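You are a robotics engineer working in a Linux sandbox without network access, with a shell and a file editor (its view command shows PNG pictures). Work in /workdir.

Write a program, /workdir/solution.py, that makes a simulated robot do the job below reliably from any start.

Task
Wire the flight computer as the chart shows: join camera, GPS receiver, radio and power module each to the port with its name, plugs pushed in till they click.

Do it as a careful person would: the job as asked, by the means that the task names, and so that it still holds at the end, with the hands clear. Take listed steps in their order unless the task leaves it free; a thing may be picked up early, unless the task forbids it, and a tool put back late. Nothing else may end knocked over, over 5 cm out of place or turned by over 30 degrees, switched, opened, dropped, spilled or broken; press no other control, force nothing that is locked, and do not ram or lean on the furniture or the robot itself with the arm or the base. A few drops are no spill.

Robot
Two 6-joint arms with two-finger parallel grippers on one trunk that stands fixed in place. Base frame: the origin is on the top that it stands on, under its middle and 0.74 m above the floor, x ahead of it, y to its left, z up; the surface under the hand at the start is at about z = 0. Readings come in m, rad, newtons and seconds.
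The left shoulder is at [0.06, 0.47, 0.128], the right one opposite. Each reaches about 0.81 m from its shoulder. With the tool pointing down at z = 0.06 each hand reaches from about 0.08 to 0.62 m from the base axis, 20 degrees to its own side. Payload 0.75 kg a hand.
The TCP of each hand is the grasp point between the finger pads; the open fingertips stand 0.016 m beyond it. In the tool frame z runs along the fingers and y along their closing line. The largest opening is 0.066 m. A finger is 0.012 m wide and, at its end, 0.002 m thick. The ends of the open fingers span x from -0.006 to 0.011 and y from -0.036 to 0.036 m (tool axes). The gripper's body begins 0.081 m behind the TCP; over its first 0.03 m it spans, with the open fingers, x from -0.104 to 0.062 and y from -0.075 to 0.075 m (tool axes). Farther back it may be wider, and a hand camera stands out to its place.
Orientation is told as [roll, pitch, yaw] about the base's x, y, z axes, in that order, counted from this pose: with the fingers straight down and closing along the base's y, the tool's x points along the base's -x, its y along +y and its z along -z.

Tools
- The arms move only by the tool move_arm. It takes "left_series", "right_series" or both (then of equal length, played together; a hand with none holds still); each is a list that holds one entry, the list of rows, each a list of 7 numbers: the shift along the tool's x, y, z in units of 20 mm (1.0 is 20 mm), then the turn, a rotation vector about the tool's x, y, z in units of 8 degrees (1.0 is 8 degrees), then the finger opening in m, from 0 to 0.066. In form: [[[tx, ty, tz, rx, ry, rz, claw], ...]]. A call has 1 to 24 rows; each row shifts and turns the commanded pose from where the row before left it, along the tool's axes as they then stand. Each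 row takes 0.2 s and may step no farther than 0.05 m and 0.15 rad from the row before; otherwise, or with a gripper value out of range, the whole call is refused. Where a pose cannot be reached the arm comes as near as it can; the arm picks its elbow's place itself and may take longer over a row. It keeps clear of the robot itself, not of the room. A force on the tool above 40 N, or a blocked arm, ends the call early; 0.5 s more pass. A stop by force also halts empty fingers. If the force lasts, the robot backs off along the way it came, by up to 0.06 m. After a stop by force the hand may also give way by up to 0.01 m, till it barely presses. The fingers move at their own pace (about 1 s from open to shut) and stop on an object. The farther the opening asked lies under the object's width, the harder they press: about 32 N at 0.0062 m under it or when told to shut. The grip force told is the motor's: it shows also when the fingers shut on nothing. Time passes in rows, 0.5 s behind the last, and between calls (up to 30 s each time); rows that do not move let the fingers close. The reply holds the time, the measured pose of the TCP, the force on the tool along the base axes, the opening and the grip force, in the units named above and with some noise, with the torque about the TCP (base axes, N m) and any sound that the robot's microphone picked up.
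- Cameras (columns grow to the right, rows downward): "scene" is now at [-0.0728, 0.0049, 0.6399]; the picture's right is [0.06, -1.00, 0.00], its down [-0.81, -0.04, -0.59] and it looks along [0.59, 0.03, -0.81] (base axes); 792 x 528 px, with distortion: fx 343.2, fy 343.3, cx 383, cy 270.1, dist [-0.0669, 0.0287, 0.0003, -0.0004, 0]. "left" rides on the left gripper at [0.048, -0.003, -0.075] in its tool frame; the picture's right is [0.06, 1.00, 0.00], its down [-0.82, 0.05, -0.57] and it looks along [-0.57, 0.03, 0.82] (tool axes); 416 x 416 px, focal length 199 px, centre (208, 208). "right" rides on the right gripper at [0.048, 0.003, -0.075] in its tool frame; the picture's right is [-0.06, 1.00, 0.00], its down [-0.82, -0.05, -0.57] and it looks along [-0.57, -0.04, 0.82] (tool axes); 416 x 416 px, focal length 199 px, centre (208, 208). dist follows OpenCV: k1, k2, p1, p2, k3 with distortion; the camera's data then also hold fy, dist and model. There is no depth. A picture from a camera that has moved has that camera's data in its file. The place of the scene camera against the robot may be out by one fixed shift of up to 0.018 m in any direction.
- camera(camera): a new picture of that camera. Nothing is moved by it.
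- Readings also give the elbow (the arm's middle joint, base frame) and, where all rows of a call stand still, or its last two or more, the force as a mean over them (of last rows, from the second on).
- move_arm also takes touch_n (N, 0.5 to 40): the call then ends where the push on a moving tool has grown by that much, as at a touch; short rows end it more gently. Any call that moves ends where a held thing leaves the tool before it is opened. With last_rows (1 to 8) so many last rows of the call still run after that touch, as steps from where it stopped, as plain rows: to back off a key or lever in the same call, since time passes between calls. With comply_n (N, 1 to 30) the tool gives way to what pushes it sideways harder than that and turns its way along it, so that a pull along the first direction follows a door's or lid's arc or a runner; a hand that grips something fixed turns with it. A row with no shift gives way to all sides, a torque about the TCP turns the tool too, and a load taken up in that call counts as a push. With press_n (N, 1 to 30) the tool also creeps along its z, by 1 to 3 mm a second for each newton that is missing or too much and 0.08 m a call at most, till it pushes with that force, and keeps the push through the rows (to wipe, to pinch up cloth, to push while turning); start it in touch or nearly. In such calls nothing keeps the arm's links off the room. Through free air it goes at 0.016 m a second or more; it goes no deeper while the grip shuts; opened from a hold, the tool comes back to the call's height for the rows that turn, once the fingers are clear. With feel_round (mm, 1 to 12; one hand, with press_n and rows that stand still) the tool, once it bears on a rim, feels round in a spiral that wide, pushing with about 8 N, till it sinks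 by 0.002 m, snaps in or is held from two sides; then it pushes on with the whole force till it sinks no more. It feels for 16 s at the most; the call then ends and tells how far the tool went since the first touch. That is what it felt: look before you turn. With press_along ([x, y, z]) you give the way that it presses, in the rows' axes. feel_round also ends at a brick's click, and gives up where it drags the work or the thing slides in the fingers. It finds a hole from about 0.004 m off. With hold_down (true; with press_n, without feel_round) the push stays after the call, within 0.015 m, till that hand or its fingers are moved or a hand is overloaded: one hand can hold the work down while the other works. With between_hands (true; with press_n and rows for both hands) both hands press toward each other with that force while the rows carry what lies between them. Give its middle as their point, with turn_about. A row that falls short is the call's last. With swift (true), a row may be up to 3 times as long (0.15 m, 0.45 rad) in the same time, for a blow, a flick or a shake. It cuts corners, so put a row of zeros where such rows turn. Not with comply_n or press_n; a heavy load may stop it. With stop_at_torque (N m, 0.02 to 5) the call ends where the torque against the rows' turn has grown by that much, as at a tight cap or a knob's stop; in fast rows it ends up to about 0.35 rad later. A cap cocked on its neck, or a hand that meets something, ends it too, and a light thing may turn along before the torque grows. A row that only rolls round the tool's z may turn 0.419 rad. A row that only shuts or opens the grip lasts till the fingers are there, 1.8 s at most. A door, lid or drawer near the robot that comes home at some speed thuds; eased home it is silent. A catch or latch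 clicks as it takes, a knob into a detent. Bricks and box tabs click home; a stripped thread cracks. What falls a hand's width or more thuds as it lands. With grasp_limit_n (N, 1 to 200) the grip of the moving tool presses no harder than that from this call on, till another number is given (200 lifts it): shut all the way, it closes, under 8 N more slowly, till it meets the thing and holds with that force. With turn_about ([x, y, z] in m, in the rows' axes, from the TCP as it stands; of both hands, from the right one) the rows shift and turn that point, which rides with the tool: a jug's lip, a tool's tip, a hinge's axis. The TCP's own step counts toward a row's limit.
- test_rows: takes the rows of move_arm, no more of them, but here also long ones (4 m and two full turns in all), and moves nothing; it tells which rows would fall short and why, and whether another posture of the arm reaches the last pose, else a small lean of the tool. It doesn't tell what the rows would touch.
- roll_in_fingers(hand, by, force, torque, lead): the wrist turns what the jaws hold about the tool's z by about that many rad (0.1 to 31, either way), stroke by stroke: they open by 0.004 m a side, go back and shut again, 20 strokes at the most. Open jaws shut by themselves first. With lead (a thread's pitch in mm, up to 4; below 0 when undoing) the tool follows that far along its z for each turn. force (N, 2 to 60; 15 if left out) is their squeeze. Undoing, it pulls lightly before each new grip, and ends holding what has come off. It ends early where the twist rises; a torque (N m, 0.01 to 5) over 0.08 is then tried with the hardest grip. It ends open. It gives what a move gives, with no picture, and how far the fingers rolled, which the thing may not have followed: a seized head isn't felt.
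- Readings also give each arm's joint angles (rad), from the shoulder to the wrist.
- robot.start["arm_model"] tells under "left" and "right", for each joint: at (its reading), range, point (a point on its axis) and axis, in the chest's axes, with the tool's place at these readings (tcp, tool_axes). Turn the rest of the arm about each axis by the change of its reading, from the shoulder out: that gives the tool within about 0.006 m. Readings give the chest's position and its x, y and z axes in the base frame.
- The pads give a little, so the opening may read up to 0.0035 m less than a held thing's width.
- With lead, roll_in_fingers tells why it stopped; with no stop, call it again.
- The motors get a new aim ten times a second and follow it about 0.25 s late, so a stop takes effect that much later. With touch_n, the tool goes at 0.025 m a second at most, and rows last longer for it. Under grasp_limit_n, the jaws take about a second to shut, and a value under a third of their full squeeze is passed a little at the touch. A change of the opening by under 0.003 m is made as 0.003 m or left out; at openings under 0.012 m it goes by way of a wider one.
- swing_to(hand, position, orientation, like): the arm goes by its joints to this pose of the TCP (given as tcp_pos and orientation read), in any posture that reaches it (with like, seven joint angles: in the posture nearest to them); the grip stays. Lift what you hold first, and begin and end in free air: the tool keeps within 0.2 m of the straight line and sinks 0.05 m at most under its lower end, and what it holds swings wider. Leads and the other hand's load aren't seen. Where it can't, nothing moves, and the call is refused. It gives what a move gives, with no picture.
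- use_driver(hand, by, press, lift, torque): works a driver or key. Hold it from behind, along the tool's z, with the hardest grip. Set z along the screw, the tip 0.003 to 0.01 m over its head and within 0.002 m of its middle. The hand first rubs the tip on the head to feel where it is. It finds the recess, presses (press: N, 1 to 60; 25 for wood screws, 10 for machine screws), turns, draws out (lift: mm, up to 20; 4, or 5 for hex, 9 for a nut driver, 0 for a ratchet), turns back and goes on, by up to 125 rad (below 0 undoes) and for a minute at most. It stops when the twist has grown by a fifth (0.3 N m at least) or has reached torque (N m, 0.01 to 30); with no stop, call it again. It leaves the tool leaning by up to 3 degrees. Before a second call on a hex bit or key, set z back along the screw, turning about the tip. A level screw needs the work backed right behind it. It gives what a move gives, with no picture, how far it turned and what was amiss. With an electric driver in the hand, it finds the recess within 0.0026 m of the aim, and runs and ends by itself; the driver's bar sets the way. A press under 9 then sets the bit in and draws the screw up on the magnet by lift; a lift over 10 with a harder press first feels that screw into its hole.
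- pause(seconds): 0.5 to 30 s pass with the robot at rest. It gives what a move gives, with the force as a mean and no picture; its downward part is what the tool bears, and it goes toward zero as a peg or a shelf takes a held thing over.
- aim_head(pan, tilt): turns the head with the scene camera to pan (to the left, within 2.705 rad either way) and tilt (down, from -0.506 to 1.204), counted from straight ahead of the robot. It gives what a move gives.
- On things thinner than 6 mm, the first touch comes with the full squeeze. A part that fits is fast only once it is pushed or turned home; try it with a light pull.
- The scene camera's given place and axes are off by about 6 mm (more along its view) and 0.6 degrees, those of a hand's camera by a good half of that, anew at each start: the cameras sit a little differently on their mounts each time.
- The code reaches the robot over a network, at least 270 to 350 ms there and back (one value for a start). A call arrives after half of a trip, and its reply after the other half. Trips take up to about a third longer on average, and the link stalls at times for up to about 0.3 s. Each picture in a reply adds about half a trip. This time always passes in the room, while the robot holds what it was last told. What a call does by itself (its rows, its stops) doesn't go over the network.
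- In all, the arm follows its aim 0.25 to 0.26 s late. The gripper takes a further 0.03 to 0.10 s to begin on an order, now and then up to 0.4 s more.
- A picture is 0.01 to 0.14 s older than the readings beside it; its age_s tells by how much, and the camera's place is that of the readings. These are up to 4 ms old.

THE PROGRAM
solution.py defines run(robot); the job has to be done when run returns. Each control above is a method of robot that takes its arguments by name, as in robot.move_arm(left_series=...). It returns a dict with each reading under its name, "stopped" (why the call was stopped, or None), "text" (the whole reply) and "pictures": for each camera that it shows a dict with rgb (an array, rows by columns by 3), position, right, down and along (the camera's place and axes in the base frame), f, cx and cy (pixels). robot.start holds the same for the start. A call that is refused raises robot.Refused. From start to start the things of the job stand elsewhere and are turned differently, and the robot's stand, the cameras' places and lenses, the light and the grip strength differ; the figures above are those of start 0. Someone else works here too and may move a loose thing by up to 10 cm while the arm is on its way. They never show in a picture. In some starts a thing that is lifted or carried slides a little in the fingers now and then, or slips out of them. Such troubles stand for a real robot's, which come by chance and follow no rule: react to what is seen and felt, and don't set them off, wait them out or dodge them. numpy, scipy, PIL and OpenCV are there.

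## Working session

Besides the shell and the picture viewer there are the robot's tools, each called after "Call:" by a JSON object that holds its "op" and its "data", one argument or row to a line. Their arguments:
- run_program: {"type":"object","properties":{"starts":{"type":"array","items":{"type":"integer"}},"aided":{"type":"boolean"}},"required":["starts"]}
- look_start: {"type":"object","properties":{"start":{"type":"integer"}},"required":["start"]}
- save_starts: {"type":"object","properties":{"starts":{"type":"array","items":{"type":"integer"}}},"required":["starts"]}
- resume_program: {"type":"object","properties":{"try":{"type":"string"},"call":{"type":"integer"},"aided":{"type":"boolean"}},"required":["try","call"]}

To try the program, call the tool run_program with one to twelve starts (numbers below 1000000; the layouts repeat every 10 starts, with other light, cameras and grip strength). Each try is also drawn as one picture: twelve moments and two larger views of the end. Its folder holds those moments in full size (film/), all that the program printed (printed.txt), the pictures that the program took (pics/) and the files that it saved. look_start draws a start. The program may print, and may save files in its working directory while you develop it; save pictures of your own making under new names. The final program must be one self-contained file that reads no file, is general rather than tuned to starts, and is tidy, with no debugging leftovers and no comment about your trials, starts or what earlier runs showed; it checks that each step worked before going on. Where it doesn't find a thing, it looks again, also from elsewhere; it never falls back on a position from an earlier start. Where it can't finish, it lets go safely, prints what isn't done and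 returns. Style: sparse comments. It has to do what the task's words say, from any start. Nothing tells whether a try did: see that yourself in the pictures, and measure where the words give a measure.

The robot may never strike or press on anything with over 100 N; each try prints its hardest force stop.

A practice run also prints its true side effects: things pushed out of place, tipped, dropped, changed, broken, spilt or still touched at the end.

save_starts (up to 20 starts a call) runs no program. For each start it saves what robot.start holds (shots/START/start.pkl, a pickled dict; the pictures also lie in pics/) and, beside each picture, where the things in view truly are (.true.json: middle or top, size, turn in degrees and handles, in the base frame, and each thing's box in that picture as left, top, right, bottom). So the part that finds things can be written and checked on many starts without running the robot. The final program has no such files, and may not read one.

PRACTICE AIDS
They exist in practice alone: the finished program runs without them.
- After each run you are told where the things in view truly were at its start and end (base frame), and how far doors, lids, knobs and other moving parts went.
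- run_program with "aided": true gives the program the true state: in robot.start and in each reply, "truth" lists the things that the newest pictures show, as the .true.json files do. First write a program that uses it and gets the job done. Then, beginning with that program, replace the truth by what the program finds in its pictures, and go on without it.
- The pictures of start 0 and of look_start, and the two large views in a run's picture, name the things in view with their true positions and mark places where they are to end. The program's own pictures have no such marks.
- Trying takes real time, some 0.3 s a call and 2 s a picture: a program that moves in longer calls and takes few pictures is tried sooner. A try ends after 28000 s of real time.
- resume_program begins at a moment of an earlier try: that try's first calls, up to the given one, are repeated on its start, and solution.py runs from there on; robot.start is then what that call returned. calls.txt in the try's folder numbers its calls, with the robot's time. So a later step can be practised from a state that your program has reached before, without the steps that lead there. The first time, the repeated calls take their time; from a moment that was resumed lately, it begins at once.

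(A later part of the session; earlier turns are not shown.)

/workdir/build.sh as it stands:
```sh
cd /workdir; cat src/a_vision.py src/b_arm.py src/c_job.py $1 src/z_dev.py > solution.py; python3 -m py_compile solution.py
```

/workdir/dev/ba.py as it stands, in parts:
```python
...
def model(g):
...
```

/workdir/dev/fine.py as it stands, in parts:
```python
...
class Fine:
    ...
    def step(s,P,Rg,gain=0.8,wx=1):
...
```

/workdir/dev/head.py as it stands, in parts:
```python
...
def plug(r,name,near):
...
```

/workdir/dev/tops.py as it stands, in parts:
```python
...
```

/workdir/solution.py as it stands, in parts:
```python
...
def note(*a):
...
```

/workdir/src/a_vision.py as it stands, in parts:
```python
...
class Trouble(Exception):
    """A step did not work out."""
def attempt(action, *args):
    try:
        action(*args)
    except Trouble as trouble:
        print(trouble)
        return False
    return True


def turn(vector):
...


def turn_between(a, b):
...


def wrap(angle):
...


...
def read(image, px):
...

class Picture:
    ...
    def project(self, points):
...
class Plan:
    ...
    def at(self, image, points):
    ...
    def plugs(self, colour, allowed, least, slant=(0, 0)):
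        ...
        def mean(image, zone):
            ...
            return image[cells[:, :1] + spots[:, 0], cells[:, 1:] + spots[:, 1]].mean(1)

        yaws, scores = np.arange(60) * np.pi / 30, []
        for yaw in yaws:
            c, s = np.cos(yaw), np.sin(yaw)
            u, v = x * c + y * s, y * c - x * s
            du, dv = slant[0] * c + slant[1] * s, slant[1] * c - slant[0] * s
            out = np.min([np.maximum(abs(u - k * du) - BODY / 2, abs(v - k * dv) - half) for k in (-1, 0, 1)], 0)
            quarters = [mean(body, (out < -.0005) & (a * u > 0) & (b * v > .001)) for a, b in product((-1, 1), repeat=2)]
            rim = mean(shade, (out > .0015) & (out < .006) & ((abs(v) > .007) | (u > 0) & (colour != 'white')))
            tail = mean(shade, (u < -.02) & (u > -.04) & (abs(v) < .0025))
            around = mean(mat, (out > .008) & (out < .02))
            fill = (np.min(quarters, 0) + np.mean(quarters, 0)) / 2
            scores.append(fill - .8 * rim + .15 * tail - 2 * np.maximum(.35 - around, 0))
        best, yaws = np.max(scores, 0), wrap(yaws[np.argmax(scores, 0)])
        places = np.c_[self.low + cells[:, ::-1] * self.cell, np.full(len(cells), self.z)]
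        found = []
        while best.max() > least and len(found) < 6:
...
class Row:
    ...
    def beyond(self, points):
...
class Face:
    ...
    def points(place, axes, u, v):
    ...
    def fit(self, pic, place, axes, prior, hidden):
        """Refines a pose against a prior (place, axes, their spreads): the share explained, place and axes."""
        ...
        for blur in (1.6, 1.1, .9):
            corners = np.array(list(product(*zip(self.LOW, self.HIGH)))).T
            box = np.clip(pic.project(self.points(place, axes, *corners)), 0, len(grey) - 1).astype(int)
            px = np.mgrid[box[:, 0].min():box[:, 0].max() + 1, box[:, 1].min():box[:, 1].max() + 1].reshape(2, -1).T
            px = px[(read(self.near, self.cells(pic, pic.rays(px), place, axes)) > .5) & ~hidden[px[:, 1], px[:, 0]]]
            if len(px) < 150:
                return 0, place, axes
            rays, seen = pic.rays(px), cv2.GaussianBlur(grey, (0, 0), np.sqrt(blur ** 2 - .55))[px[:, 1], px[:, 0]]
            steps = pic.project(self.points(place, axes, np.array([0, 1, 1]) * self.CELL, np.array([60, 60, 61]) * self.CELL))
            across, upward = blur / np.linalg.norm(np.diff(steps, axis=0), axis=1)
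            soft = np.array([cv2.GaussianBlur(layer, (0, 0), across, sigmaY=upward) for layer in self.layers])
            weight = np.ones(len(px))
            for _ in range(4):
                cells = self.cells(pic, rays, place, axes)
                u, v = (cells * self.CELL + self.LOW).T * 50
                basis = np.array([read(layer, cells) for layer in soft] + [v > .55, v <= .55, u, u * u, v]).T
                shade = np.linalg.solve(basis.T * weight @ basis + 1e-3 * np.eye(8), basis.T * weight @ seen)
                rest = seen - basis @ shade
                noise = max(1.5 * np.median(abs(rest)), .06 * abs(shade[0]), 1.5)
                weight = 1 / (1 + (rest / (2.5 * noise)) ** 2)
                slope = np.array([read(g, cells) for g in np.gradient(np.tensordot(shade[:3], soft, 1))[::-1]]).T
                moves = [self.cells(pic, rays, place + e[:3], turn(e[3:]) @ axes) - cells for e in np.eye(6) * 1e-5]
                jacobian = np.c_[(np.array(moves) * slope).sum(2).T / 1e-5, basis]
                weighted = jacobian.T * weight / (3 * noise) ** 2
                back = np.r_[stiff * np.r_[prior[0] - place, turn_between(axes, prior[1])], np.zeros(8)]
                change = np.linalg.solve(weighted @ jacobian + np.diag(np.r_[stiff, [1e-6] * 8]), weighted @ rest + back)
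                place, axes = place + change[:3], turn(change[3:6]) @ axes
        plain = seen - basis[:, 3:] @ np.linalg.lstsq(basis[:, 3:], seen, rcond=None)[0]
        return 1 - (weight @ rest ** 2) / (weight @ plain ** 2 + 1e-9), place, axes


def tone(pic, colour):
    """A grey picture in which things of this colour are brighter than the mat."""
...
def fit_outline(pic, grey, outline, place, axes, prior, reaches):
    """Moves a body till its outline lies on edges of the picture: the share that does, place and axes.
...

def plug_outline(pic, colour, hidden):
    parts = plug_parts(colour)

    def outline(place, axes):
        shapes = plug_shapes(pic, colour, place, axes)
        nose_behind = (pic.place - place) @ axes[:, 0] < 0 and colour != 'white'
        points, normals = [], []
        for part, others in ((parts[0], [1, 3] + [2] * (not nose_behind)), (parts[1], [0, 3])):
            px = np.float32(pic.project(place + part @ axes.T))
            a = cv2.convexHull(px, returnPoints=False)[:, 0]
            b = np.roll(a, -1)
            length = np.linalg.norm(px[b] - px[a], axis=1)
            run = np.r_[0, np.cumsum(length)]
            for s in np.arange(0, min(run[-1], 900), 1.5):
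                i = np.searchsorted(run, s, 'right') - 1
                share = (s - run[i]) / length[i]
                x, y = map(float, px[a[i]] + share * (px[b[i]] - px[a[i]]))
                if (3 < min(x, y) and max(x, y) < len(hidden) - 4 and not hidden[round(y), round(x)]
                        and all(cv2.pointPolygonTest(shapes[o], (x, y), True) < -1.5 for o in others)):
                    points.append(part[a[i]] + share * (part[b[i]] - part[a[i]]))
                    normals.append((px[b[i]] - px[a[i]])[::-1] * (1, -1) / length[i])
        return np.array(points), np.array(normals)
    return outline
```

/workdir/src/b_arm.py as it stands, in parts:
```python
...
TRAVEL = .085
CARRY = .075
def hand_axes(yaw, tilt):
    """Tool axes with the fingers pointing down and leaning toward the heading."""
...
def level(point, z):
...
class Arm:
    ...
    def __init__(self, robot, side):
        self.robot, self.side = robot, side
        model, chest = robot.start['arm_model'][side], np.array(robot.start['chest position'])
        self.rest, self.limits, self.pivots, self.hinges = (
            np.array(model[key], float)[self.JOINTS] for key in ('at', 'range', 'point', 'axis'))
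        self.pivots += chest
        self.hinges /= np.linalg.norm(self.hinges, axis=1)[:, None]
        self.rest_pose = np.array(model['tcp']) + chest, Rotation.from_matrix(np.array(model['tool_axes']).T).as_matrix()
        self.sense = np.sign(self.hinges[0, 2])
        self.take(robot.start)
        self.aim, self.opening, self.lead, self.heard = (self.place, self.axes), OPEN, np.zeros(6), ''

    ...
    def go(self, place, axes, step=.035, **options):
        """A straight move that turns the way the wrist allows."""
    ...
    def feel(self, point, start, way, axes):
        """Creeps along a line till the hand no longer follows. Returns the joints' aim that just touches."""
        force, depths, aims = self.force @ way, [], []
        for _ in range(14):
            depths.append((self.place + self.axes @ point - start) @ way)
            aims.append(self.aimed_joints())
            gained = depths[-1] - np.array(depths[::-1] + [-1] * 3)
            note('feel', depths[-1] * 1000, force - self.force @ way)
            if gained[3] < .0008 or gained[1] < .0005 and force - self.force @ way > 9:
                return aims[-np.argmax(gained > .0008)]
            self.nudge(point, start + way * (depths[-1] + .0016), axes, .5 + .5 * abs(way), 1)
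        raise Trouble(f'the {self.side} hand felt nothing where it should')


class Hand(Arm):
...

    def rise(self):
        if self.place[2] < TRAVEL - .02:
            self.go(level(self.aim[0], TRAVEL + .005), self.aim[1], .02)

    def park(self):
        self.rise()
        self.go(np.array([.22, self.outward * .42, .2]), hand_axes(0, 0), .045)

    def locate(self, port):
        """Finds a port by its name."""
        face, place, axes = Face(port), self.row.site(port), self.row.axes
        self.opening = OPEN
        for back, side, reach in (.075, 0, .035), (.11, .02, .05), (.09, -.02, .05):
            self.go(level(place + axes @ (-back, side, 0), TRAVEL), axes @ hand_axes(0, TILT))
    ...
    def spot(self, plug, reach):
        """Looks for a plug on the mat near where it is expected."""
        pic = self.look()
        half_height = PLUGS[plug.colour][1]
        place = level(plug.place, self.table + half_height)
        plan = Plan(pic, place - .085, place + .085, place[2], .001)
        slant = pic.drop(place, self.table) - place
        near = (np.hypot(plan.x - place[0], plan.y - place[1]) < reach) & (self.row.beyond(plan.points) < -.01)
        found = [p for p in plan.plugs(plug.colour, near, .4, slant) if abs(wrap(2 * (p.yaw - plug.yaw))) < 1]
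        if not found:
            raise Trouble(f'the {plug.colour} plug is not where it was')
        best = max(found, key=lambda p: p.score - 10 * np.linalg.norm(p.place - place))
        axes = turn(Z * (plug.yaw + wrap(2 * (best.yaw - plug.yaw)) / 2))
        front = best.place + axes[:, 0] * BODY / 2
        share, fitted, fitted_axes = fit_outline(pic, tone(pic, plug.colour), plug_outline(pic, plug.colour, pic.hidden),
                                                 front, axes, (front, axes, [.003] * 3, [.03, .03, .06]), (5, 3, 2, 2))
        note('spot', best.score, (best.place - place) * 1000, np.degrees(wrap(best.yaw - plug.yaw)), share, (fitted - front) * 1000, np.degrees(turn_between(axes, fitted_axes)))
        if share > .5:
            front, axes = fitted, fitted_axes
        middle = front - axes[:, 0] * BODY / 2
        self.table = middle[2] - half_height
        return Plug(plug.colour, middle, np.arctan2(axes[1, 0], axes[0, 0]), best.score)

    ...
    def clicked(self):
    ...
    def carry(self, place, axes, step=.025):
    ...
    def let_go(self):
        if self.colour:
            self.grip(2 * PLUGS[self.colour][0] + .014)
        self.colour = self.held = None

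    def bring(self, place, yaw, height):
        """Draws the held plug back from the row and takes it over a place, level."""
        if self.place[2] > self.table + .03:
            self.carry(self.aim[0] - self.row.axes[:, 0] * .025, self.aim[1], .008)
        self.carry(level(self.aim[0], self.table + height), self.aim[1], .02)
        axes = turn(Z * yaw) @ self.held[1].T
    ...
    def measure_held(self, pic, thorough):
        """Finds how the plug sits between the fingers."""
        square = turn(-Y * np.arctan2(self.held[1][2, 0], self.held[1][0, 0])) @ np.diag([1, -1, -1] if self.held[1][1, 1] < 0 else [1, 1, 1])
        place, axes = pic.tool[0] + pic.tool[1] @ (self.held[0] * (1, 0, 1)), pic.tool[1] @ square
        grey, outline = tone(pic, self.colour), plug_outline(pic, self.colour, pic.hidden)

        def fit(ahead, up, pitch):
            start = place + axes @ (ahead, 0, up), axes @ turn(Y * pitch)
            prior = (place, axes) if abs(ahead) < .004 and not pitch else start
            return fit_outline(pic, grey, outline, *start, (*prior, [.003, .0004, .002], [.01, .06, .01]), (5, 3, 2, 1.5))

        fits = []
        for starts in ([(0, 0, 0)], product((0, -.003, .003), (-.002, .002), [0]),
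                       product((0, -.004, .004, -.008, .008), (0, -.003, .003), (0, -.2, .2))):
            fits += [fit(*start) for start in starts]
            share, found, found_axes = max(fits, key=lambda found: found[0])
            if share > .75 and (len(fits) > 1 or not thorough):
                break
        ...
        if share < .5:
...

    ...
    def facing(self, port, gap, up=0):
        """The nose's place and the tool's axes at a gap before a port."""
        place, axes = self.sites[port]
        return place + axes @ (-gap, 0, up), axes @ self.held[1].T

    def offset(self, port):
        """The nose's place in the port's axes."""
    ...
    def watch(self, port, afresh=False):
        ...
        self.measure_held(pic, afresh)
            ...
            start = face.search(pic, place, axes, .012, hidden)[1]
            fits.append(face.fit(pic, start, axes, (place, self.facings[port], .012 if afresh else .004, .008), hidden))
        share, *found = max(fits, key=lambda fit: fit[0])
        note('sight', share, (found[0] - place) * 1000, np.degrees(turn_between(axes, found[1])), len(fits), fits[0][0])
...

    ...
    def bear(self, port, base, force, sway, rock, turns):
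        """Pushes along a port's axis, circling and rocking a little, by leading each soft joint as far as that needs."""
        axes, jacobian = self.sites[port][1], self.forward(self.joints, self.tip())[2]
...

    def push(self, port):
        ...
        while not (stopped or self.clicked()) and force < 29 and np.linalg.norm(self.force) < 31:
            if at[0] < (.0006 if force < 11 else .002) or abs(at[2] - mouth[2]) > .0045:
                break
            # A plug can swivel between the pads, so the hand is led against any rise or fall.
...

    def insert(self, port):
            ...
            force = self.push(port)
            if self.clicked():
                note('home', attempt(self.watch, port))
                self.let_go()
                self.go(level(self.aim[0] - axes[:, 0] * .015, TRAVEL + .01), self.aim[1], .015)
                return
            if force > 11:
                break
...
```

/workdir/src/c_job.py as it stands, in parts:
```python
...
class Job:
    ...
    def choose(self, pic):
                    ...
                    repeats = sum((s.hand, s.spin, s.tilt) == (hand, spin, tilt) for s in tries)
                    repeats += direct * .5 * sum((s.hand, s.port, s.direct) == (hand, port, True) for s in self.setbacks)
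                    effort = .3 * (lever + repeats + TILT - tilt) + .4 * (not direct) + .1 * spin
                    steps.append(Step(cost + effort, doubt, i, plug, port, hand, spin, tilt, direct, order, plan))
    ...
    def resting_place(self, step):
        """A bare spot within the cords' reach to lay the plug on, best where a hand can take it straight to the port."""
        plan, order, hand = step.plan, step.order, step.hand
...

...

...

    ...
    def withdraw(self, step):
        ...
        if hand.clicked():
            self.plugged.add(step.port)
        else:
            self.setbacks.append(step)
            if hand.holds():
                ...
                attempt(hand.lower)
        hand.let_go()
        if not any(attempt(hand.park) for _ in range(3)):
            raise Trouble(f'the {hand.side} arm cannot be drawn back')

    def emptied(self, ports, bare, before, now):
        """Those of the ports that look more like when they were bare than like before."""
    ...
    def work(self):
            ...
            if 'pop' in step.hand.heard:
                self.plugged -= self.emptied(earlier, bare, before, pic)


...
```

```bash
cd /workdir && cp -r src dev/src_023 && python3 - <<'E'
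def edit(p,pairs):
    s=open(p).read()
    for a,b in pairs:
        assert s.count(a)==1,(s.count(a),a)
        s=s.replace(a,b)
    open(p,'w').write(s)
edit('src/b_arm.py',[
("""            depths.append((self.place + self.axes @ point - start) @ way)
""","""            depths.append(max([(self.place + self.axes @ point - start) @ way, *depths]))
"""),
("""            if at[0] < (.0006 if force < 11 else .002) or abs(at[2] - mouth[2]) > .0045:
""","""            if not (.0006 if force < 11 else .002) < at[0] < .012 or abs(at[2] - mouth[2]) > .0045:
"""),
("""        place, axes = self.sites[port]
        back = max((self.place - place) @ axes[:, 0] + .06, 0)
        self.carry(level(self.aim[0] - axes[:, 0] * back, CARRY), self.aim[1], .02)
""","""        back = max(self.row.beyond(self.place) + .06, 0)
        self.carry(level(self.aim[0] - self.row.axes[:, 0] * back, CARRY), self.aim[1], .02)
"""),
("""            if self.clicked():
                note('home', attempt(self.watch, port))
                self.let_go()
                self.go(level(self.aim[0] - axes[:, 0] * .015, TRAVEL + .01), self.aim[1], .015)
                return
""","""            if self.clicked():
                return
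"""),
("""        self.colour = self.held = None

    def bring""","""        self.colour = self.held = None

    def leave(self):
        self.let_go()
        self.go(level(self.aim[0] - self.row.axes[:, 0] * .015, TRAVEL + .01), self.aim[1], .015)

    def bring"""),
("""    def rise(self):
        if self.place[2] < TRAVEL - .02:
            self.go(level(self.aim[0], TRAVEL + .005), self.aim[1], .02)

    def park(self):
        self.rise()
        self.go(np.array([.22, self.outward * .42, .2]), hand_axes(0, 0), .045)
""","""    def park(self):
        def move():
            if self.place[2] < TRAVEL - .02:
                self.go(level(self.aim[0], TRAVEL + .005), self.aim[1], .02)
            self.go(np.array([.22, self.outward * .42, .2]), hand_axes(0, 0), .045)

        if not any(attempt(move) for _ in range(3)):
            raise Trouble(f'the {self.side} arm cannot be drawn back')
"""),
("""        square = turn(-Y * np.arctan2(self.held[1][2, 0], self.held[1][0, 0])) @ np.diag([1, -1, -1] if self.held[1][1, 1] < 0 else [1, 1, 1])
""","""        square = turn(-Y * np.arctan2(self.held[1][2, 0], self.held[1][0, 0]))
        if self.held[1][1, 1] < 0:
            square = square @ turn(X * np.pi)
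"""),
("""            return fit_outline(pic, grey, outline, *start, (*prior, [.003, .0004, .002], [.01, .06, .01]), (5, 3, 2, 1.5))
""","""            spreads = [.003, .0004, .002], [.01, .06, .01]
            return fit_outline(pic, grey, outline, *start, (*prior, *spreads), (5, 3, 2, 1.5))
"""),
("""        self.rest_pose = np.array(model['tcp']) + chest, Rotation.from_matrix(np.array(model['tool_axes']).T).as_matrix()
""","""        self.rest_pose = model['tcp'] + chest, Rotation.from_matrix(np.transpose(model['tool_axes'])).as_matrix()
"""),
("""        share, fitted, fitted_axes = fit_outline(pic, tone(pic, plug.colour), plug_outline(pic, plug.colour, pic.hidden),
                                                 front, axes, (front, axes, [.003] * 3, [.03, .03, .06]), (5, 3, 2, 2))
        note('spot', best.score, (best.place - place) * 1000, np.degrees(wrap(best.yaw - plug.yaw)), share, (fitted - front) * 1000, np.degrees(turn_between(axes, fitted_axes)))
        if share > .5:
            front, axes = fitted, fitted_axes
""","""        share, *fitted = fit_outline(pic, tone(pic, plug.colour), plug_outline(pic, plug.colour), front, axes,
                                     (front, axes, [.003] * 3, [.03, .03, .06]), (5, 3, 2, 2))
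        note('spot', best.score, (best.place - place) * 1000, np.degrees(wrap(best.yaw - plug.yaw)), share, (fitted[0] - front) * 1000, np.degrees(turn_between(axes, fitted[1])))
        if share > .5:
            front, axes = fitted
"""),
("plug_outline(pic, self.colour, pic.hidden)","plug_outline(pic, self.colour)"),
("""            fits.append(face.fit(pic, start, axes, (place, self.facings[port], .012 if afresh else .004, .008), hidden))
""","""            prior = place, self.facings[port], .012 if afresh else .004, .008
            fits.append(face.fit(pic, start, axes, prior, hidden))
"""),
('"""Pushes along a port\'s axis, circling and rocking a little, by leading each soft joint as far as that needs."""','"""Pushes along a port\'s axis, circling and rocking a little, by leading each soft joint as far as needed."""'),
])
edit('src/a_vision.py',[
("def plug_outline(pic, colour, hidden):","def plug_outline(pic, colour):"),
("max(x, y) < len(hidden) - 4 and not hidden[round(y), round(x)]","max(x, y) < len(pic.hidden) - 4 and not pic.hidden[round(y), round(x)]"),
("""            quarters = [mean(body, (out < -.0005) & (a * u > 0) & (b * v > .001)) for a, b in product((-1, 1), repeat=2)]
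""","""            quarters = [mean(body, (out < -.0005) & (a * u > 0) & (b * v > .001)) for a in (-1, 1) for b in (-1, 1)]
"""),
("""            steps = pic.project(self.points(place, axes, np.array([0, 1, 1]) * self.CELL, np.array([60, 60, 61]) * self.CELL))
""","""            steps = pic.project(self.points(place, axes, *np.array([[0, 1, 1], [60, 60, 61]]) * self.CELL))
"""),
("""                change = np.linalg.solve(weighted @ jacobian + np.diag(np.r_[stiff, [1e-6] * 8]), weighted @ rest + back)
""","""                normal = weighted @ jacobian + np.diag(np.r_[stiff, [1e-6] * 8])
                change = np.linalg.solve(normal, weighted @ rest + back)
"""),
("""    except Trouble as trouble:
""","""    except (Trouble, np.linalg.LinAlgError) as trouble:
"""),
])
edit('src/c_job.py',[
("""            self.plugged.add(step.port)
        else:""","""            self.plugged.add(step.port)
            attempt(hand.leave)
        else:"""),
("""        hand.let_go()
        if not any(attempt(hand.park) for _ in range(3)):
            raise Trouble(f'the {hand.side} arm cannot be drawn back')
""","""            hand.let_go()
        hand.park()
"""),
("""                self.plugged -= self.emptied(earlier, bare, before, pic)
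""","""                emptied = self.emptied(earlier, bare, before, pic)
                self.plugged -= emptied if emptied or step.hand.clicked() else {step.port}
"""),
("""                    repeats += direct * .5 * sum((s.hand, s.port, s.direct) == (hand, port, True) for s in self.setbacks)
""","""                    repeats += direct * .5 * sum(s.direct and (s.hand, s.port) == (hand, port) for s in self.setbacks)
"""),
('"""A bare spot within the cords\' reach to lay the plug on, best where a hand can take it straight to the port."""','"""A bare spot within the cords\' reach, best one from where a hand can take the plug straight to its port."""'),
])
E
cat > final.sh <<'E'
cd /workdir; cat src/a_vision.py src/b_arm.py src/c_job.py | grep -v '^ *note(' > solution.py; python3 -m py_compile solution.py
E
sh final.sh; awk 'length>120{print FILENAME": "FNR": "length}' solution.py; grep -n "note\|LAST" solution.py; python3 -m pyflakes solution.py 2>&1 | head; wc solution.py; sh build.sh
```

```text
python3.13: No module named pyflakes
 1306  8439 67225 solution.py
```

Call:
{"op": "run_program", "data": {
  "starts": [30,31,32,33,34,35,36,37,38,39]
}}

```text
start 30: the program ran to its end; ended at 697 s after 496 calls; force stops 0; side effects: none; picture: runs/024_start30/film.png
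truly, at the start (base frame, m): black lead middle [0.191, 0.035, 0.003]; black plug middle [0.315, 0.079, 0.006], turned -101.0 degrees; black plug middle [0.291, -0.049, 0.006], turned -101.0 degrees; white lead middle [0.156, 0.192, 0.003]; white plug middle [0.286, 0.189, 0.006], turned -121.0 degrees; white plug middle [0.218, 0.078, 0.006], turned -121.0 degrees; white lead middle [0.148, -0.039, 0.004]; white plug middle [0.267, 0.017, 0.006], turned -95.0 degrees; white plug middle [0.255, -0.113, 0.006], turned -95.0 degrees; red lead middle [0.132, -0.22, 0.003]; red plug middle [0.249, -0.161, 0.006], turned -93.0 degrees; red plug middle [0.243, -0.291, 0.006], turned -93.0 degrees; parts bin middle [0.47, -0.46, 0.03], turned -90.0 degrees; wiring chart middle [0.587, -0.077, 0.133], turned -88.0 degrees; parts bin middle [0.47, 0.36, 0.03], turned -90.0 degrees; parts bin middle [0.47, -0.61, 0.03], turned -90.0 degrees
truly, at the end (base frame, m): black lead middle [0.246, 0.099, 0.017]; black plug middle [0.342, 0.229, 0.031], turned -86.0 degrees; black plug middle [0.343, -0.028, 0.03], turned -91.0 degrees; white lead middle [0.23, 0.07, 0.013]; white plug middle [0.343, 0.12, 0.03], turned -90.0 degrees; white plug middle [0.343, 0.016, 0.029], turned -90.0 degrees; white lead middle [0.231, -0.168, 0.013]; white plug middle [0.343, -0.116, 0.029], turned -90.0 degrees; white plug middle [0.343, -0.22, 0.03], turned -90.0 degrees; red lead middle [0.247, -0.2, 0.015]; red plug middle [0.344, -0.072, 0.03], turned -90.0 degrees; red plug middle [0.343, -0.33, 0.03], turned -90.0 degrees; parts bin middle [0.47, -0.46, 0.03], turned -90.0 degrees; parts bin middle [0.47, 0.36, 0.03], turned -90.0 degrees; parts bin middle [0.47, 0.51, 0.03], turned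 -90.0 degrees; parts bin middle [0.47, -0.61, 0.03], turned -90.0 degrees

start 31: the program ran to its end; ended at 690 s after 513 calls; force stops 0; side effects: none; picture: runs/024_start31/film.png
truly, at the start (base frame, m): black lead middle [0.127, 0.145, 0.003]; black plug middle [0.234, 0.22, 0.006], turned -85.0 degrees; black plug middle [0.245, 0.09, 0.006], turned -82.0 degrees; white lead middle [0.041, 0.134, 0.004]; white plug middle [0.097, 0.251, 0.006], turned -53.0 degrees; white plug middle [0.168, 0.15, 0.006], turned -55.0 degrees; white lead middle [0.127, -0.032, 0.003]; white plug middle [0.24, 0.034, 0.006], turned -90.0 degrees; white plug middle [0.241, -0.096, 0.006], turned -90.0 degrees; red lead middle [0.05, -0.172, 0.003]; red plug middle [0.129, -0.067, 0.006], turned -67.0 degrees; red plug middle [0.179, -0.187, 0.006], turned -67.0 degrees; wiring chart middle [0.546, 0.014, 0.133], turned -89.0 degrees; parts bin middle [0.42, 0.46, 0.03], turned -90.0 degrees; parts bin middle [0.42, -0.36, 0.03], turned -90.0 degrees
truly, at the end (base frame, m): black lead middle [0.197, 0.201, 0.014]; black plug middle [0.293, 0.329, 0.03], turned -89.0 degrees; black plug middle [0.293, 0.072, 0.03], turned -91.0 degrees; white lead middle [0.18, 0.167, 0.014]; white plug middle [0.293, 0.221, 0.029], turned -91.0 degrees; white plug middle [0.293, 0.116, 0.029], turned -90.0 degrees; white lead middle [0.181, -0.07, 0.013]; white plug middle [0.293, -0.016, 0.029], turned -90.0 degrees; white plug middle [0.293, -0.12, 0.03], turned -90.0 degrees; red lead middle [0.197, -0.099, 0.018]; red plug middle [0.293, 0.028, 0.029], turned -91.0 degrees; red plug middle [0.294, -0.23, 0.03], turned -90.0 degrees; parts bin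 middle [0.42, 0.46, 0.03], turned -90.0 degrees; parts bin middle [0.42, -0.36, 0.03], turned -90.0 degrees; parts bin middle [0.42, -0.51, 0.03], turned -90.0 degrees; parts bin middle [0.42, 0.61, 0.03], turned -90.0 degrees

start 32: the program ran to its end; ended at 640 s after 486 calls; force stops 0; side effects: none; picture: runs/024_start32/film.png
truly, at the start (base frame, m): black lead middle [0.177, 0.145, 0.003]; black plug middle [0.303, 0.181, 0.006], turned -104.0 degrees; black plug middle [0.271, 0.055, 0.006], turned -104.0 degrees; white lead middle [0.149, 0.281, 0.003]; white plug middle [0.237, 0.378, 0.006], turned -72.0 degrees; white plug middle [0.277, 0.254, 0.006], turned -72.0 degrees; white lead middle [0.176, -0.146, 0.003]; white plug middle [0.233, -0.028, 0.006], turned -57.0 degrees; white plug middle [0.306, -0.136, 0.006], turned -56.0 degrees; red lead middle [0.116, -0.148, 0.005]; red plug middle [0.222, -0.074, 0.006], turned -84.0 degrees; red plug middle [0.236, -0.201, 0.006], turned -86.0 degrees; wiring chart middle [0.594, -0.054, 0.133], turned -94.0 degrees; parts bin middle [0.47, 0.46, 0.03], turned -90.0 degrees; parts bin middle [0.47, -0.36, 0.03], turned -90.0 degrees; parts bin middle [0.47, 0.61, 0.03], turned -90.0 degrees
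truly, at the end (base frame, m): black lead middle [0.247, 0.202, 0.018]; black plug middle [0.343, 0.33, 0.031], turned -90.0 degrees; black plug middle [0.344, 0.072, 0.03], turned -90.0 degrees; white lead middle [0.23, 0.17, 0.014]; white plug middle [0.343, 0.22, 0.03], turned -91.0 degrees; white plug middle [0.343, 0.116, 0.03], turned -90.0 degrees; white lead middle [0.231, -0.066, 0.013]; white plug middle [0.343, -0.016, 0.03], turned -90.0 degrees; white plug middle [0.343, -0.121, 0.03], turned -90.0 degrees; red lead middle [0.247, -0.099, 0.019]; red plug middle [0.343, 0.028, 0.03], turned -91.0 degrees; red plug middle [0.343, -0.23, 0.03], turned -91.0 degrees; parts bin middle [0.47, 0.46, 0.03], turned -90.0 degrees; parts bin middle [0.47, -0.36, 0.03], turned -90.0 degrees; parts bin middle [0.47, -0.51, 0.03], turned -90.0 degrees; parts bin middle [0.47, 0.61, 0.03], turned -90.0 degrees

start 33: the program ran to its end; ended at 871 s after 649 calls; force stops 0; side effects: none; picture: runs/024_start33/film.png
truly, at the start (base frame, m): black lead middle [0.171, 0.188, 0.003]; black plug middle [0.286, 0.252, 0.006], turned -90.0 degrees; black plug middle [0.283, 0.123, 0.006], turned -91.0 degrees; white lead middle [0.137, 0.222, 0.004]; white plug middle [0.214, 0.327, 0.006], turned -65.0 degrees; white plug middle [0.267, 0.209, 0.006], turned -68.0 degrees; white lead middle [0.207, 0.032, 0.003]; white plug middle [0.336, 0.052, 0.006], turned -111.0 degrees; white plug middle [0.29, -0.069, 0.006], turned -111.0 degrees; red lead middle [0.19, -0.205, 0.003]; red plug middle [0.293, -0.123, 0.006], turned -81.0 degrees; red plug middle [0.312, -0.252, 0.006], turned -81.0 degrees; parts bin middle [0.52, 0.51,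 0.03], turned -90.0 degrees; wiring chart middle [0.652, 0.121, 0.133], turned -93.0 degrees; parts bin middle [0.52, -0.31, 0.03], turned -90.0 degrees; parts bin middle [0.52, 0.66, 0.03], turned -90.0 degrees
truly, at the end (base frame, m): black lead middle [0.297, 0.253, 0.015]; black plug middle [0.393, 0.38, 0.031], turned -89.0 degrees; black plug middle [0.393, 0.123, 0.03], turned -92.0 degrees; white lead middle [0.28, 0.216, 0.015]; white plug middle [0.394, 0.27, 0.03], turned -90.0 degrees; white plug middle [0.393, 0.166, 0.03], turned -89.0 degrees; white lead middle [0.281, -0.02, 0.013]; white plug middle [0.393, 0.034, 0.029], turned -90.0 degrees; white plug middle [0.393, -0.07, 0.03], turned -90.0 degrees; red lead middle [0.296, -0.051, 0.018]; red plug middle [0.394, 0.078, 0.029], turned -91.0 degrees; red plug middle [0.393, -0.18, 0.03], turned -90.0 degrees; parts bin middle [0.52, -0.46, 0.03], turned -90.0 degrees; parts bin middle [0.52, 0.51, 0.03], turned -90.0 degrees; parts bin middle [0.52, -0.31, 0.03], turned -90.0 degrees; parts bin middle [0.52, 0.66, 0.03], turned -90.0 degrees
the white plug did not click into the RADIO port of the computer

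start 34: the program ran to its end; ended at 683 s after 537 calls; force stops 0; side effects: none; picture: runs/024_start34/film.png
truly, at the start (base frame, m): black lead middle [0.131, 0.017, 0.004]; black plug middle [0.203, 0.127, 0.006], turned -65.0 degrees; black plug middle [0.263, 0.006, 0.006], turned -63.0 degrees; white lead middle [0.084, 0.128, 0.003]; white plug middle [0.203, 0.18, 0.006], turned -95.0 degrees; white plug middle [0.192, 0.05, 0.006], turned -95.0 degrees; white lead middle [0.072, -0.151, 0.004]; white plug middle [0.188, -0.112, 0.006], turned -102.0 degrees; white plug middle [0.181, -0.218, 0.006], turned -97.0 degrees; red lead middle [0.136, -0.225, 0.003]; red plug middle [0.253, -0.166, 0.006], turned -93.0 degrees; red plug middle [0.246, -0.296, 0.006], turned -93.0 degrees; wiring chart middle [0.538, -0.115, 0.133], turned -91.0 degrees; parts bin middle [0.42, -0.46, 0.03], turned -90.0 degrees; parts bin middle [0.42, 0.36, 0.03], turned -90.0 degrees
truly, at the end (base frame, m): black lead middle [0.197, 0.1, 0.016]; black plug middle [0.293, 0.23, 0.031], turned -88.0 degrees; black plug middle [0.293, -0.028, 0.03], turned -91.0 degrees; white lead middle [0.181, 0.066, 0.015]; white plug middle [0.293, 0.12, 0.031], turned -91.0 degrees; white plug middle [0.293, 0.016, 0.03], turned -90.0 degrees; white lead middle [0.181, -0.167, 0.014]; white plug middle [0.293, -0.116, 0.029], turned -90.0 degrees; white plug middle [0.293, -0.22, 0.03], turned -90.0 degrees; red lead middle [0.197, -0.202, 0.014]; red plug middle [0.293, -0.072, 0.029], turned -89.0 degrees; red plug middle [0.294, -0.33, 0.03], turned -89.0 degrees; parts bin middle [0.42, -0.46, 0.03], turned -90.0 degrees; parts bin middle [0.42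, 0.36, 0.03], turned -90.0 degrees; parts bin middle [0.42, 0.51, 0.03], turned -90.0 degrees; parts bin middle [0.42, -0.61, 0.03], turned -90.0 degrees

start 35: the program ran to its end; ended at 675 s after 498 calls; force stops 0; side effects: none; picture: runs/024_start35/film.png
truly, at the start (base frame, m): black lead middle [0.238, 0.011, 0.003]; black plug middle [0.356, 0.066, 0.006], turned -95.0 degrees; black plug middle [0.345, -0.064, 0.006], turned -95.0 degrees; white lead middle [0.113, 0.088, 0.003]; white plug middle [0.22, 0.162, 0.006], turned -85.0 degrees; white plug middle [0.231, 0.033, 0.006], turned -86.0 degrees; white lead middle [0.194, -0.171, 0.003]; white plug middle [0.309, -0.11, 0.006], turned -92.0 degrees; white plug middle [0.305, -0.241, 0.006], turned -92.0 degrees; red lead middle [0.231, -0.305, 0.004]; red plug middle [0.304, -0.193, 0.006], turned -63.0 degrees; red plug middle [0.364, -0.326, 0.006], turned -70.0 degrees; parts bin middle [0.52, -0.51, 0.03], turned -90.0 degrees; parts bin middle [0.52, -0.66, 0.03], turned -90.0 degrees; wiring chart middle [0.64, -0.075, 0.133], turned -90.0 degrees; parts bin middle [0.52, 0.31, 0.03], turned -90.0 degrees
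truly, at the end (base frame, m): black lead middle [0.297, 0.05, 0.015]; black plug middle [0.393, 0.179, 0.031], turned -88.0 degrees; black plug middle [0.393, -0.078, 0.031], turned -90.0 degrees; white lead middle [0.279, 0.018, 0.015]; white plug middle [0.393, 0.07, 0.03], turned -90.0 degrees; white plug middle [0.391, -0.034, 0.029], turned -91.0 degrees; white lead middle [0.281, -0.216, 0.014]; white plug middle [0.393, -0.166, 0.029], turned -90.0 degrees; white plug middle [0.393, -0.271, 0.031], turned -90.0 degrees; red lead middle [0.296, -0.251, 0.02]; red plug middle [0.394, -0.122, 0.03], turned -89.0 degrees; red plug middle [0.393, -0.38, 0.03], turned -91.0 degrees; parts bin middle [0.52, 0.46, 0.03], turned -90.0 degrees; parts bin middle [0.52, -0.51, 0.03], turned -90.0 degrees; parts bin middle [0.52, 0.31, 0.03], turned -90.0 degrees; parts bin middle [0.52, -0.66, 0.03], turned -90.0 degrees

start 36: the program ran to its end; ended at 827 s after 651 calls; force stops 0; side effects: none; picture: runs/024_start36/film.png
truly, at the start (base frame, m): black lead middle [0.188, 0.235, 0.003]; black plug middle [0.314, 0.27, 0.006], turned -104.0 degrees; black plug middle [0.282, 0.144, 0.006], turned -104.0 degrees; white lead middle [0.095, 0.246, 0.003]; white plug middle [0.223, 0.272, 0.006], turned -108.0 degrees; white plug middle [0.181, 0.149, 0.006], turned -109.0 degrees; white lead middle [0.141, -0.011, 0.003]; white plug middle [0.27, 0.012, 0.006], turned -110.0 degrees; white plug middle [0.226, -0.11, 0.006], turned -110.0 degrees; red lead middle [0.162, -0.167, 0.003]; red plug middle [0.293, -0.159, 0.006], turned -116.0 degrees; red plug middle [0.235, -0.276, 0.006], turned -117.0 degrees; parts bin middle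 [0.47, 0.46, 0.03], turned -90.0 degrees; wiring chart middle [0.609, 0.06, 0.133], turned -88.0 degrees; parts bin middle [0.47, 0.61, 0.03], turned -90.0 degrees
truly, at the end (base frame, m): black lead middle [0.247, 0.202, 0.015]; black plug middle [0.343, 0.33, 0.03], turned -88.0 degrees; black plug middle [0.343, 0.073, 0.031], turned -91.0 degrees; white lead middle [0.23, 0.169, 0.014]; white plug middle [0.344, 0.22, 0.03], turned -90.0 degrees; white plug middle [0.342, 0.117, 0.029], turned -93.0 degrees; white lead middle [0.231, -0.067, 0.013]; white plug middle [0.343, -0.016, 0.03], turned -90.0 degrees; white plug middle [0.343, -0.12, 0.03], turned -90.0 degrees; red lead middle [0.246, -0.1, 0.019]; red plug middle [0.344, 0.028, 0.03], turned -90.0 degrees; red plug middle [0.343, -0.23, 0.031], turned -90.0 degrees; parts bin middle [0.47, -0.36, 0.03], turned -90.0 degrees; parts bin middle [0.47, 0.46, 0.03], turned -90.0 degrees; parts bin middle [0.47, -0.51, 0.03], turned -90.0 degrees; parts bin middle [0.47, 0.61, 0.03], turned -90.0 degrees
the black plug cannot be made out in the fingers
the black plug cannot be made out in the fingers

start 37: the program ran to its end; ended at 746 s after 560 calls; force stops 0; side effects: none; picture: runs/024_start37/film.png
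truly, at the start (base frame, m): black lead middle [0.145, 0.026, 0.004]; black plug middle [0.222, 0.128, 0.006], turned -71.0 degrees; black plug middle [0.282, -0.001, 0.006], turned -76.0 degrees; white lead middle [0.121, 0.154, 0.003]; white plug middle [0.245, 0.193, 0.006], turned -103.0 degrees; white plug middle [0.217, 0.062, 0.006], turned -101.0 degrees; white lead middle [0.191, -0.22, 0.003]; white plug middle [0.295, -0.141, 0.006], turned -83.0 degrees; white plug middle [0.311, -0.27, 0.006], turned -82.0 degrees; red lead middle [0.14, -0.289, 0.004]; red plug middle [0.231, -0.196, 0.006], turned -72.0 degrees; red plug middle [0.266, -0.313, 0.006], turned -73.0 degrees; wiring chart middle [0.596, 0.02, 0.133], turned -87.0 degrees; parts bin middle [0.47, 0.36, 0.03], turned -90.0 degrees; parts bin middle [0.47, -0.46, 0.03], turned -90.0 degrees
truly, at the end (base frame, m): black lead middle [0.246, 0.101, 0.018]; black plug middle [0.342, 0.229, 0.03], turned -87.0 degrees; black plug middle [0.343, -0.028, 0.03], turned -90.0 degrees; white lead middle [0.231, 0.065, 0.013]; white plug middle [0.343, 0.121, 0.029], turned -91.0 degrees; white plug middle [0.343, 0.016, 0.029], turned -90.0 degrees; white lead middle [0.231, -0.17, 0.013]; white plug middle [0.343, -0.116, 0.03], turned -90.0 degrees; white plug middle [0.343, -0.22, 0.029], turned -90.0 degrees; red lead middle [0.247, -0.201, 0.018]; red plug middle [0.344, -0.072, 0.029], turned -90.0 degrees; red plug middle [0.343, -0.33, 0.03], turned -89.0 degrees; parts bin middle [0.47, -0.46, 0.03], turned -90.0 degrees; parts bin middle [0.47, 0.36, 0.03], turned -90.0 degrees; parts bin middle [0.47, 0.51, 0.03], turned -90.0 degrees; parts bin middle [0.47, -0.61, 0.03], turned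 -90.0 degrees
the white plug was not gripped by its sides

start 38: the program ran to its end; ended at 667 s after 500 calls; force stops 0; side effects: none; picture: runs/024_start38/film.png
truly, at the start (base frame, m): black lead middle [0.224, 0.124, 0.003]; black plug middle [0.342, 0.179, 0.006], turned -95.0 degrees; black plug middle [0.331, 0.05, 0.006], turned -95.0 degrees; white lead middle [0.217, 0.176, 0.003]; white plug middle [0.338, 0.225, 0.006], turned -98.0 degrees; white plug middle [0.321, 0.096, 0.006], turned -98.0 degrees; white lead middle [0.225, -0.067, 0.003]; white plug middle [0.355, -0.062, 0.006], turned -118.0 degrees; white plug middle [0.294, -0.177, 0.006], turned -118.0 degrees; red lead middle [0.224, -0.249, 0.003]; red plug middle [0.354, -0.263, 0.006], turned -126.0 degrees; red plug middle [0.279, -0.368, 0.006], turned -126.0 degrees; wiring chart middle [0.639, -0.002, 0.133], turned -86.0 degrees; parts bin middle [0.52, -0.41, 0.03], turned -90.0 degrees
truly, at the end (base frame, m): black lead middle [0.297, 0.151, 0.016]; black plug middle [0.393, 0.28, 0.03], turned -89.0 degrees; black plug middle [0.393, 0.022, 0.03], turned -90.0 degrees; white lead middle [0.281, 0.126, 0.014]; white plug middle [0.393, 0.17, 0.03], turned -90.0 degrees; white plug middle [0.393, 0.067, 0.03], turned -93.0 degrees; white lead middle [0.281, -0.122, 0.014]; white plug middle [0.393, -0.066, 0.03], turned -90.0 degrees; white plug middle [0.393, -0.17, 0.03], turned -90.0 degrees; red lead middle [0.296, -0.149, 0.018]; red plug middle [0.393, -0.023, 0.029], turned -88.0 degrees; red plug middle [0.393, -0.28, 0.03], turned -90.0 degrees; parts bin middle [0.52, 0.41, 0.03], turned -90.0 degrees; parts bin middle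 [0.52, -0.41, 0.03], turned -90.0 degrees; parts bin middle [0.52, 0.56, 0.03], turned -90.0 degrees; parts bin middle [0.52, -0.56, 0.03], turned -90.0 degrees

start 39: the program ran to its end; ended at 743 s after 537 calls; force stops 0; side effects: none; picture: runs/024_start39/film.png
truly, at the start (base frame, m): black lead middle [0.183, 0.161, 0.003]; black plug middle [0.295, 0.228, 0.006], turned -89.0 degrees; black plug middle [0.297, 0.098, 0.006], turned -89.0 degrees; white lead middle [0.088, 0.245, 0.003]; white plug middle [0.215, 0.276, 0.006], turned -106.0 degrees; white plug middle [0.178, 0.151, 0.006], turned -105.0 degrees; white lead middle [0.169, -0.08, 0.003]; white plug middle [0.281, -0.012, 0.006], turned -89.0 degrees; white plug middle [0.284, -0.142, 0.006], turned -89.0 degrees; red lead middle [0.139, -0.256, 0.003]; red plug middle [0.247, -0.181, 0.006], turned -85.0 degrees; red plug middle [0.258, -0.311, 0.006], turned -85.0 degrees; wiring chart middle [0.587, 0.048, 0.133], turned -94.0 degrees; parts bin middle [0.47, -0.36, 0.03], turned -90.0 degrees; parts bin middle [0.47, 0.46, 0.03], turned -90.0 degrees
truly, at the end (base frame, m): black lead middle [0.246, 0.203, 0.017]; black plug middle [0.343, 0.33, 0.031], turned -89.0 degrees; black plug middle [0.343, 0.073, 0.03], turned -93.0 degrees; white lead middle [0.23, 0.165, 0.014]; white plug middle [0.342, 0.22, 0.029], turned -90.0 degrees; white plug middle [0.343, 0.116, 0.029], turned -90.0 degrees; white lead middle [0.231, -0.07, 0.013]; white plug middle [0.343, -0.016, 0.029], turned -90.0 degrees; white plug middle [0.343, -0.12, 0.03], turned -90.0 degrees; red lead middle [0.246, -0.1, 0.018]; red plug middle [0.343, 0.028, 0.029],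 turned -90.0 degrees; red plug middle [0.344, -0.23, 0.03], turned -90.0 degrees; parts bin middle [0.47, 0.46, 0.03], turned -90.0 degrees; parts bin middle [0.47, -0.36, 0.03], turned -90.0 degrees; parts bin middle [0.47, -0.51, 0.03], turned -90.0 degrees; parts bin middle [0.47, 0.61, 0.03], turned -90.0 degrees
```

```bash
cd /workdir && python3 dev/sum.py 024 | grep -v -E '^[0-9]+ [a-z]{3}\([^ ]* [lr]( t[-.0-9]+)? c[.0-9]+ tr[-.0-9]+( P5)? P[0-9]+ SNAP@[0-9]+ P[0-9]+$' | cut -c1-230
```

```text
== 024_start30
496 END 695 cpu 25
== 024_start31
245 red(124,-59,24)>comp.POW r t-0.25 RELAY c0.95 LAY[195.0 -55.0 7.0]
513 END 688 cpu 30.5
== 024_start32
486 END 638 cpu 24
== 024_start33
18 whi(339,54,-18)>comp.RAD l c0.49 tr2.4 P17 STOP@78( the arm was blocked; the co) P20 !78 the white plug did not click into the RADIO port of the comp LAY[345.0 5.0 7.0]
510 red(294,-118,0)>comp.POW r RELAY c0.58 LAY[180.0 -85.0 7.0]
550 red(184,-83,42)>comp.POW r RELAY c0.69 LAY[285.0 -10.0 7.0]
649 END 869 cpu 50.2
== 024_start34
383 whi(210,180,12)>GPS.GPS l RELAY c0.74 LAY[225.0 80.0 7.0]
537 END 681 cpu 26.4
== 024_start35
498 END 673 cpu 36.4
== 024_start36
431 bla(288,134,-12)>comp.CAM l c0.38 !477 the black plug cannot be made out in the fingers LAY[300.0 80.0 7.0]
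497 bla(304,79,-24)>comp.CAM l c0.47 tr-1.8 !558 the black plug cannot be made out in the fingers LAY[300.0 155.0 7.0]
651 END 825 cpu 45
== 024_start37
205 bla(220,124,42)>came.CAM l RELAY c0.85 LAY[285.0 230.0 7.0]
401 whi(246,188,30)>GPS.GPS l RELAY c0.77 !420 the white plug was not gripped by its sides LAY[285.0 155.0 7.0]
560 END 744 cpu 36.1
== 024_start38
500 END 665 cpu 29.3
== 024_start39
133 whi(230,277,30)>GPS.GPS l RELAY c0.86 LAY[300.0 275.0 7.0]
537 END 741 cpu 33.9
```

```bash
cd /workdir && python3 dev/sum.py 024 | grep -A9 start35 | cut -c1-150; python3 dev/tops.py 2 024_start35:e,023_start25:e,024_start30:e,024_start36:e 0.0012
```

```text
== 024_start35
18 whi(303,-112,-6)>comp.RAD r c1.13 tr3.3 P14 SNAP@68 P17
74 whi(224,37,6)>comp.GPS r c0.83 tr1.8 P8 SNAP@127 P11
133 bla(352,70,-6)>came.CAM l c0.36 tr0.3 P11 SNAP@191 P14
197 red(354,-328,18)>powe.POW r c0.43 tr1.4 P14 SNAP@255 P17
261 red(294,-192,24)>comp.POW r c0.40 tr1.6 P11 SNAP@313 P14
319 whi(297,-244,0)>radi.RAD r c0.27 tr3.2 P14 SNAP@371 P17
377 bla(342,-60,-30)>comp.CAM r c0.40 tr-1.0 P8 SNAP@431 P11
437 whi(220,169,54)>GPS.GPS l c0.16 tr0.2 P8 SNAP@492 P11
498 END 673 cpu 36.4
```

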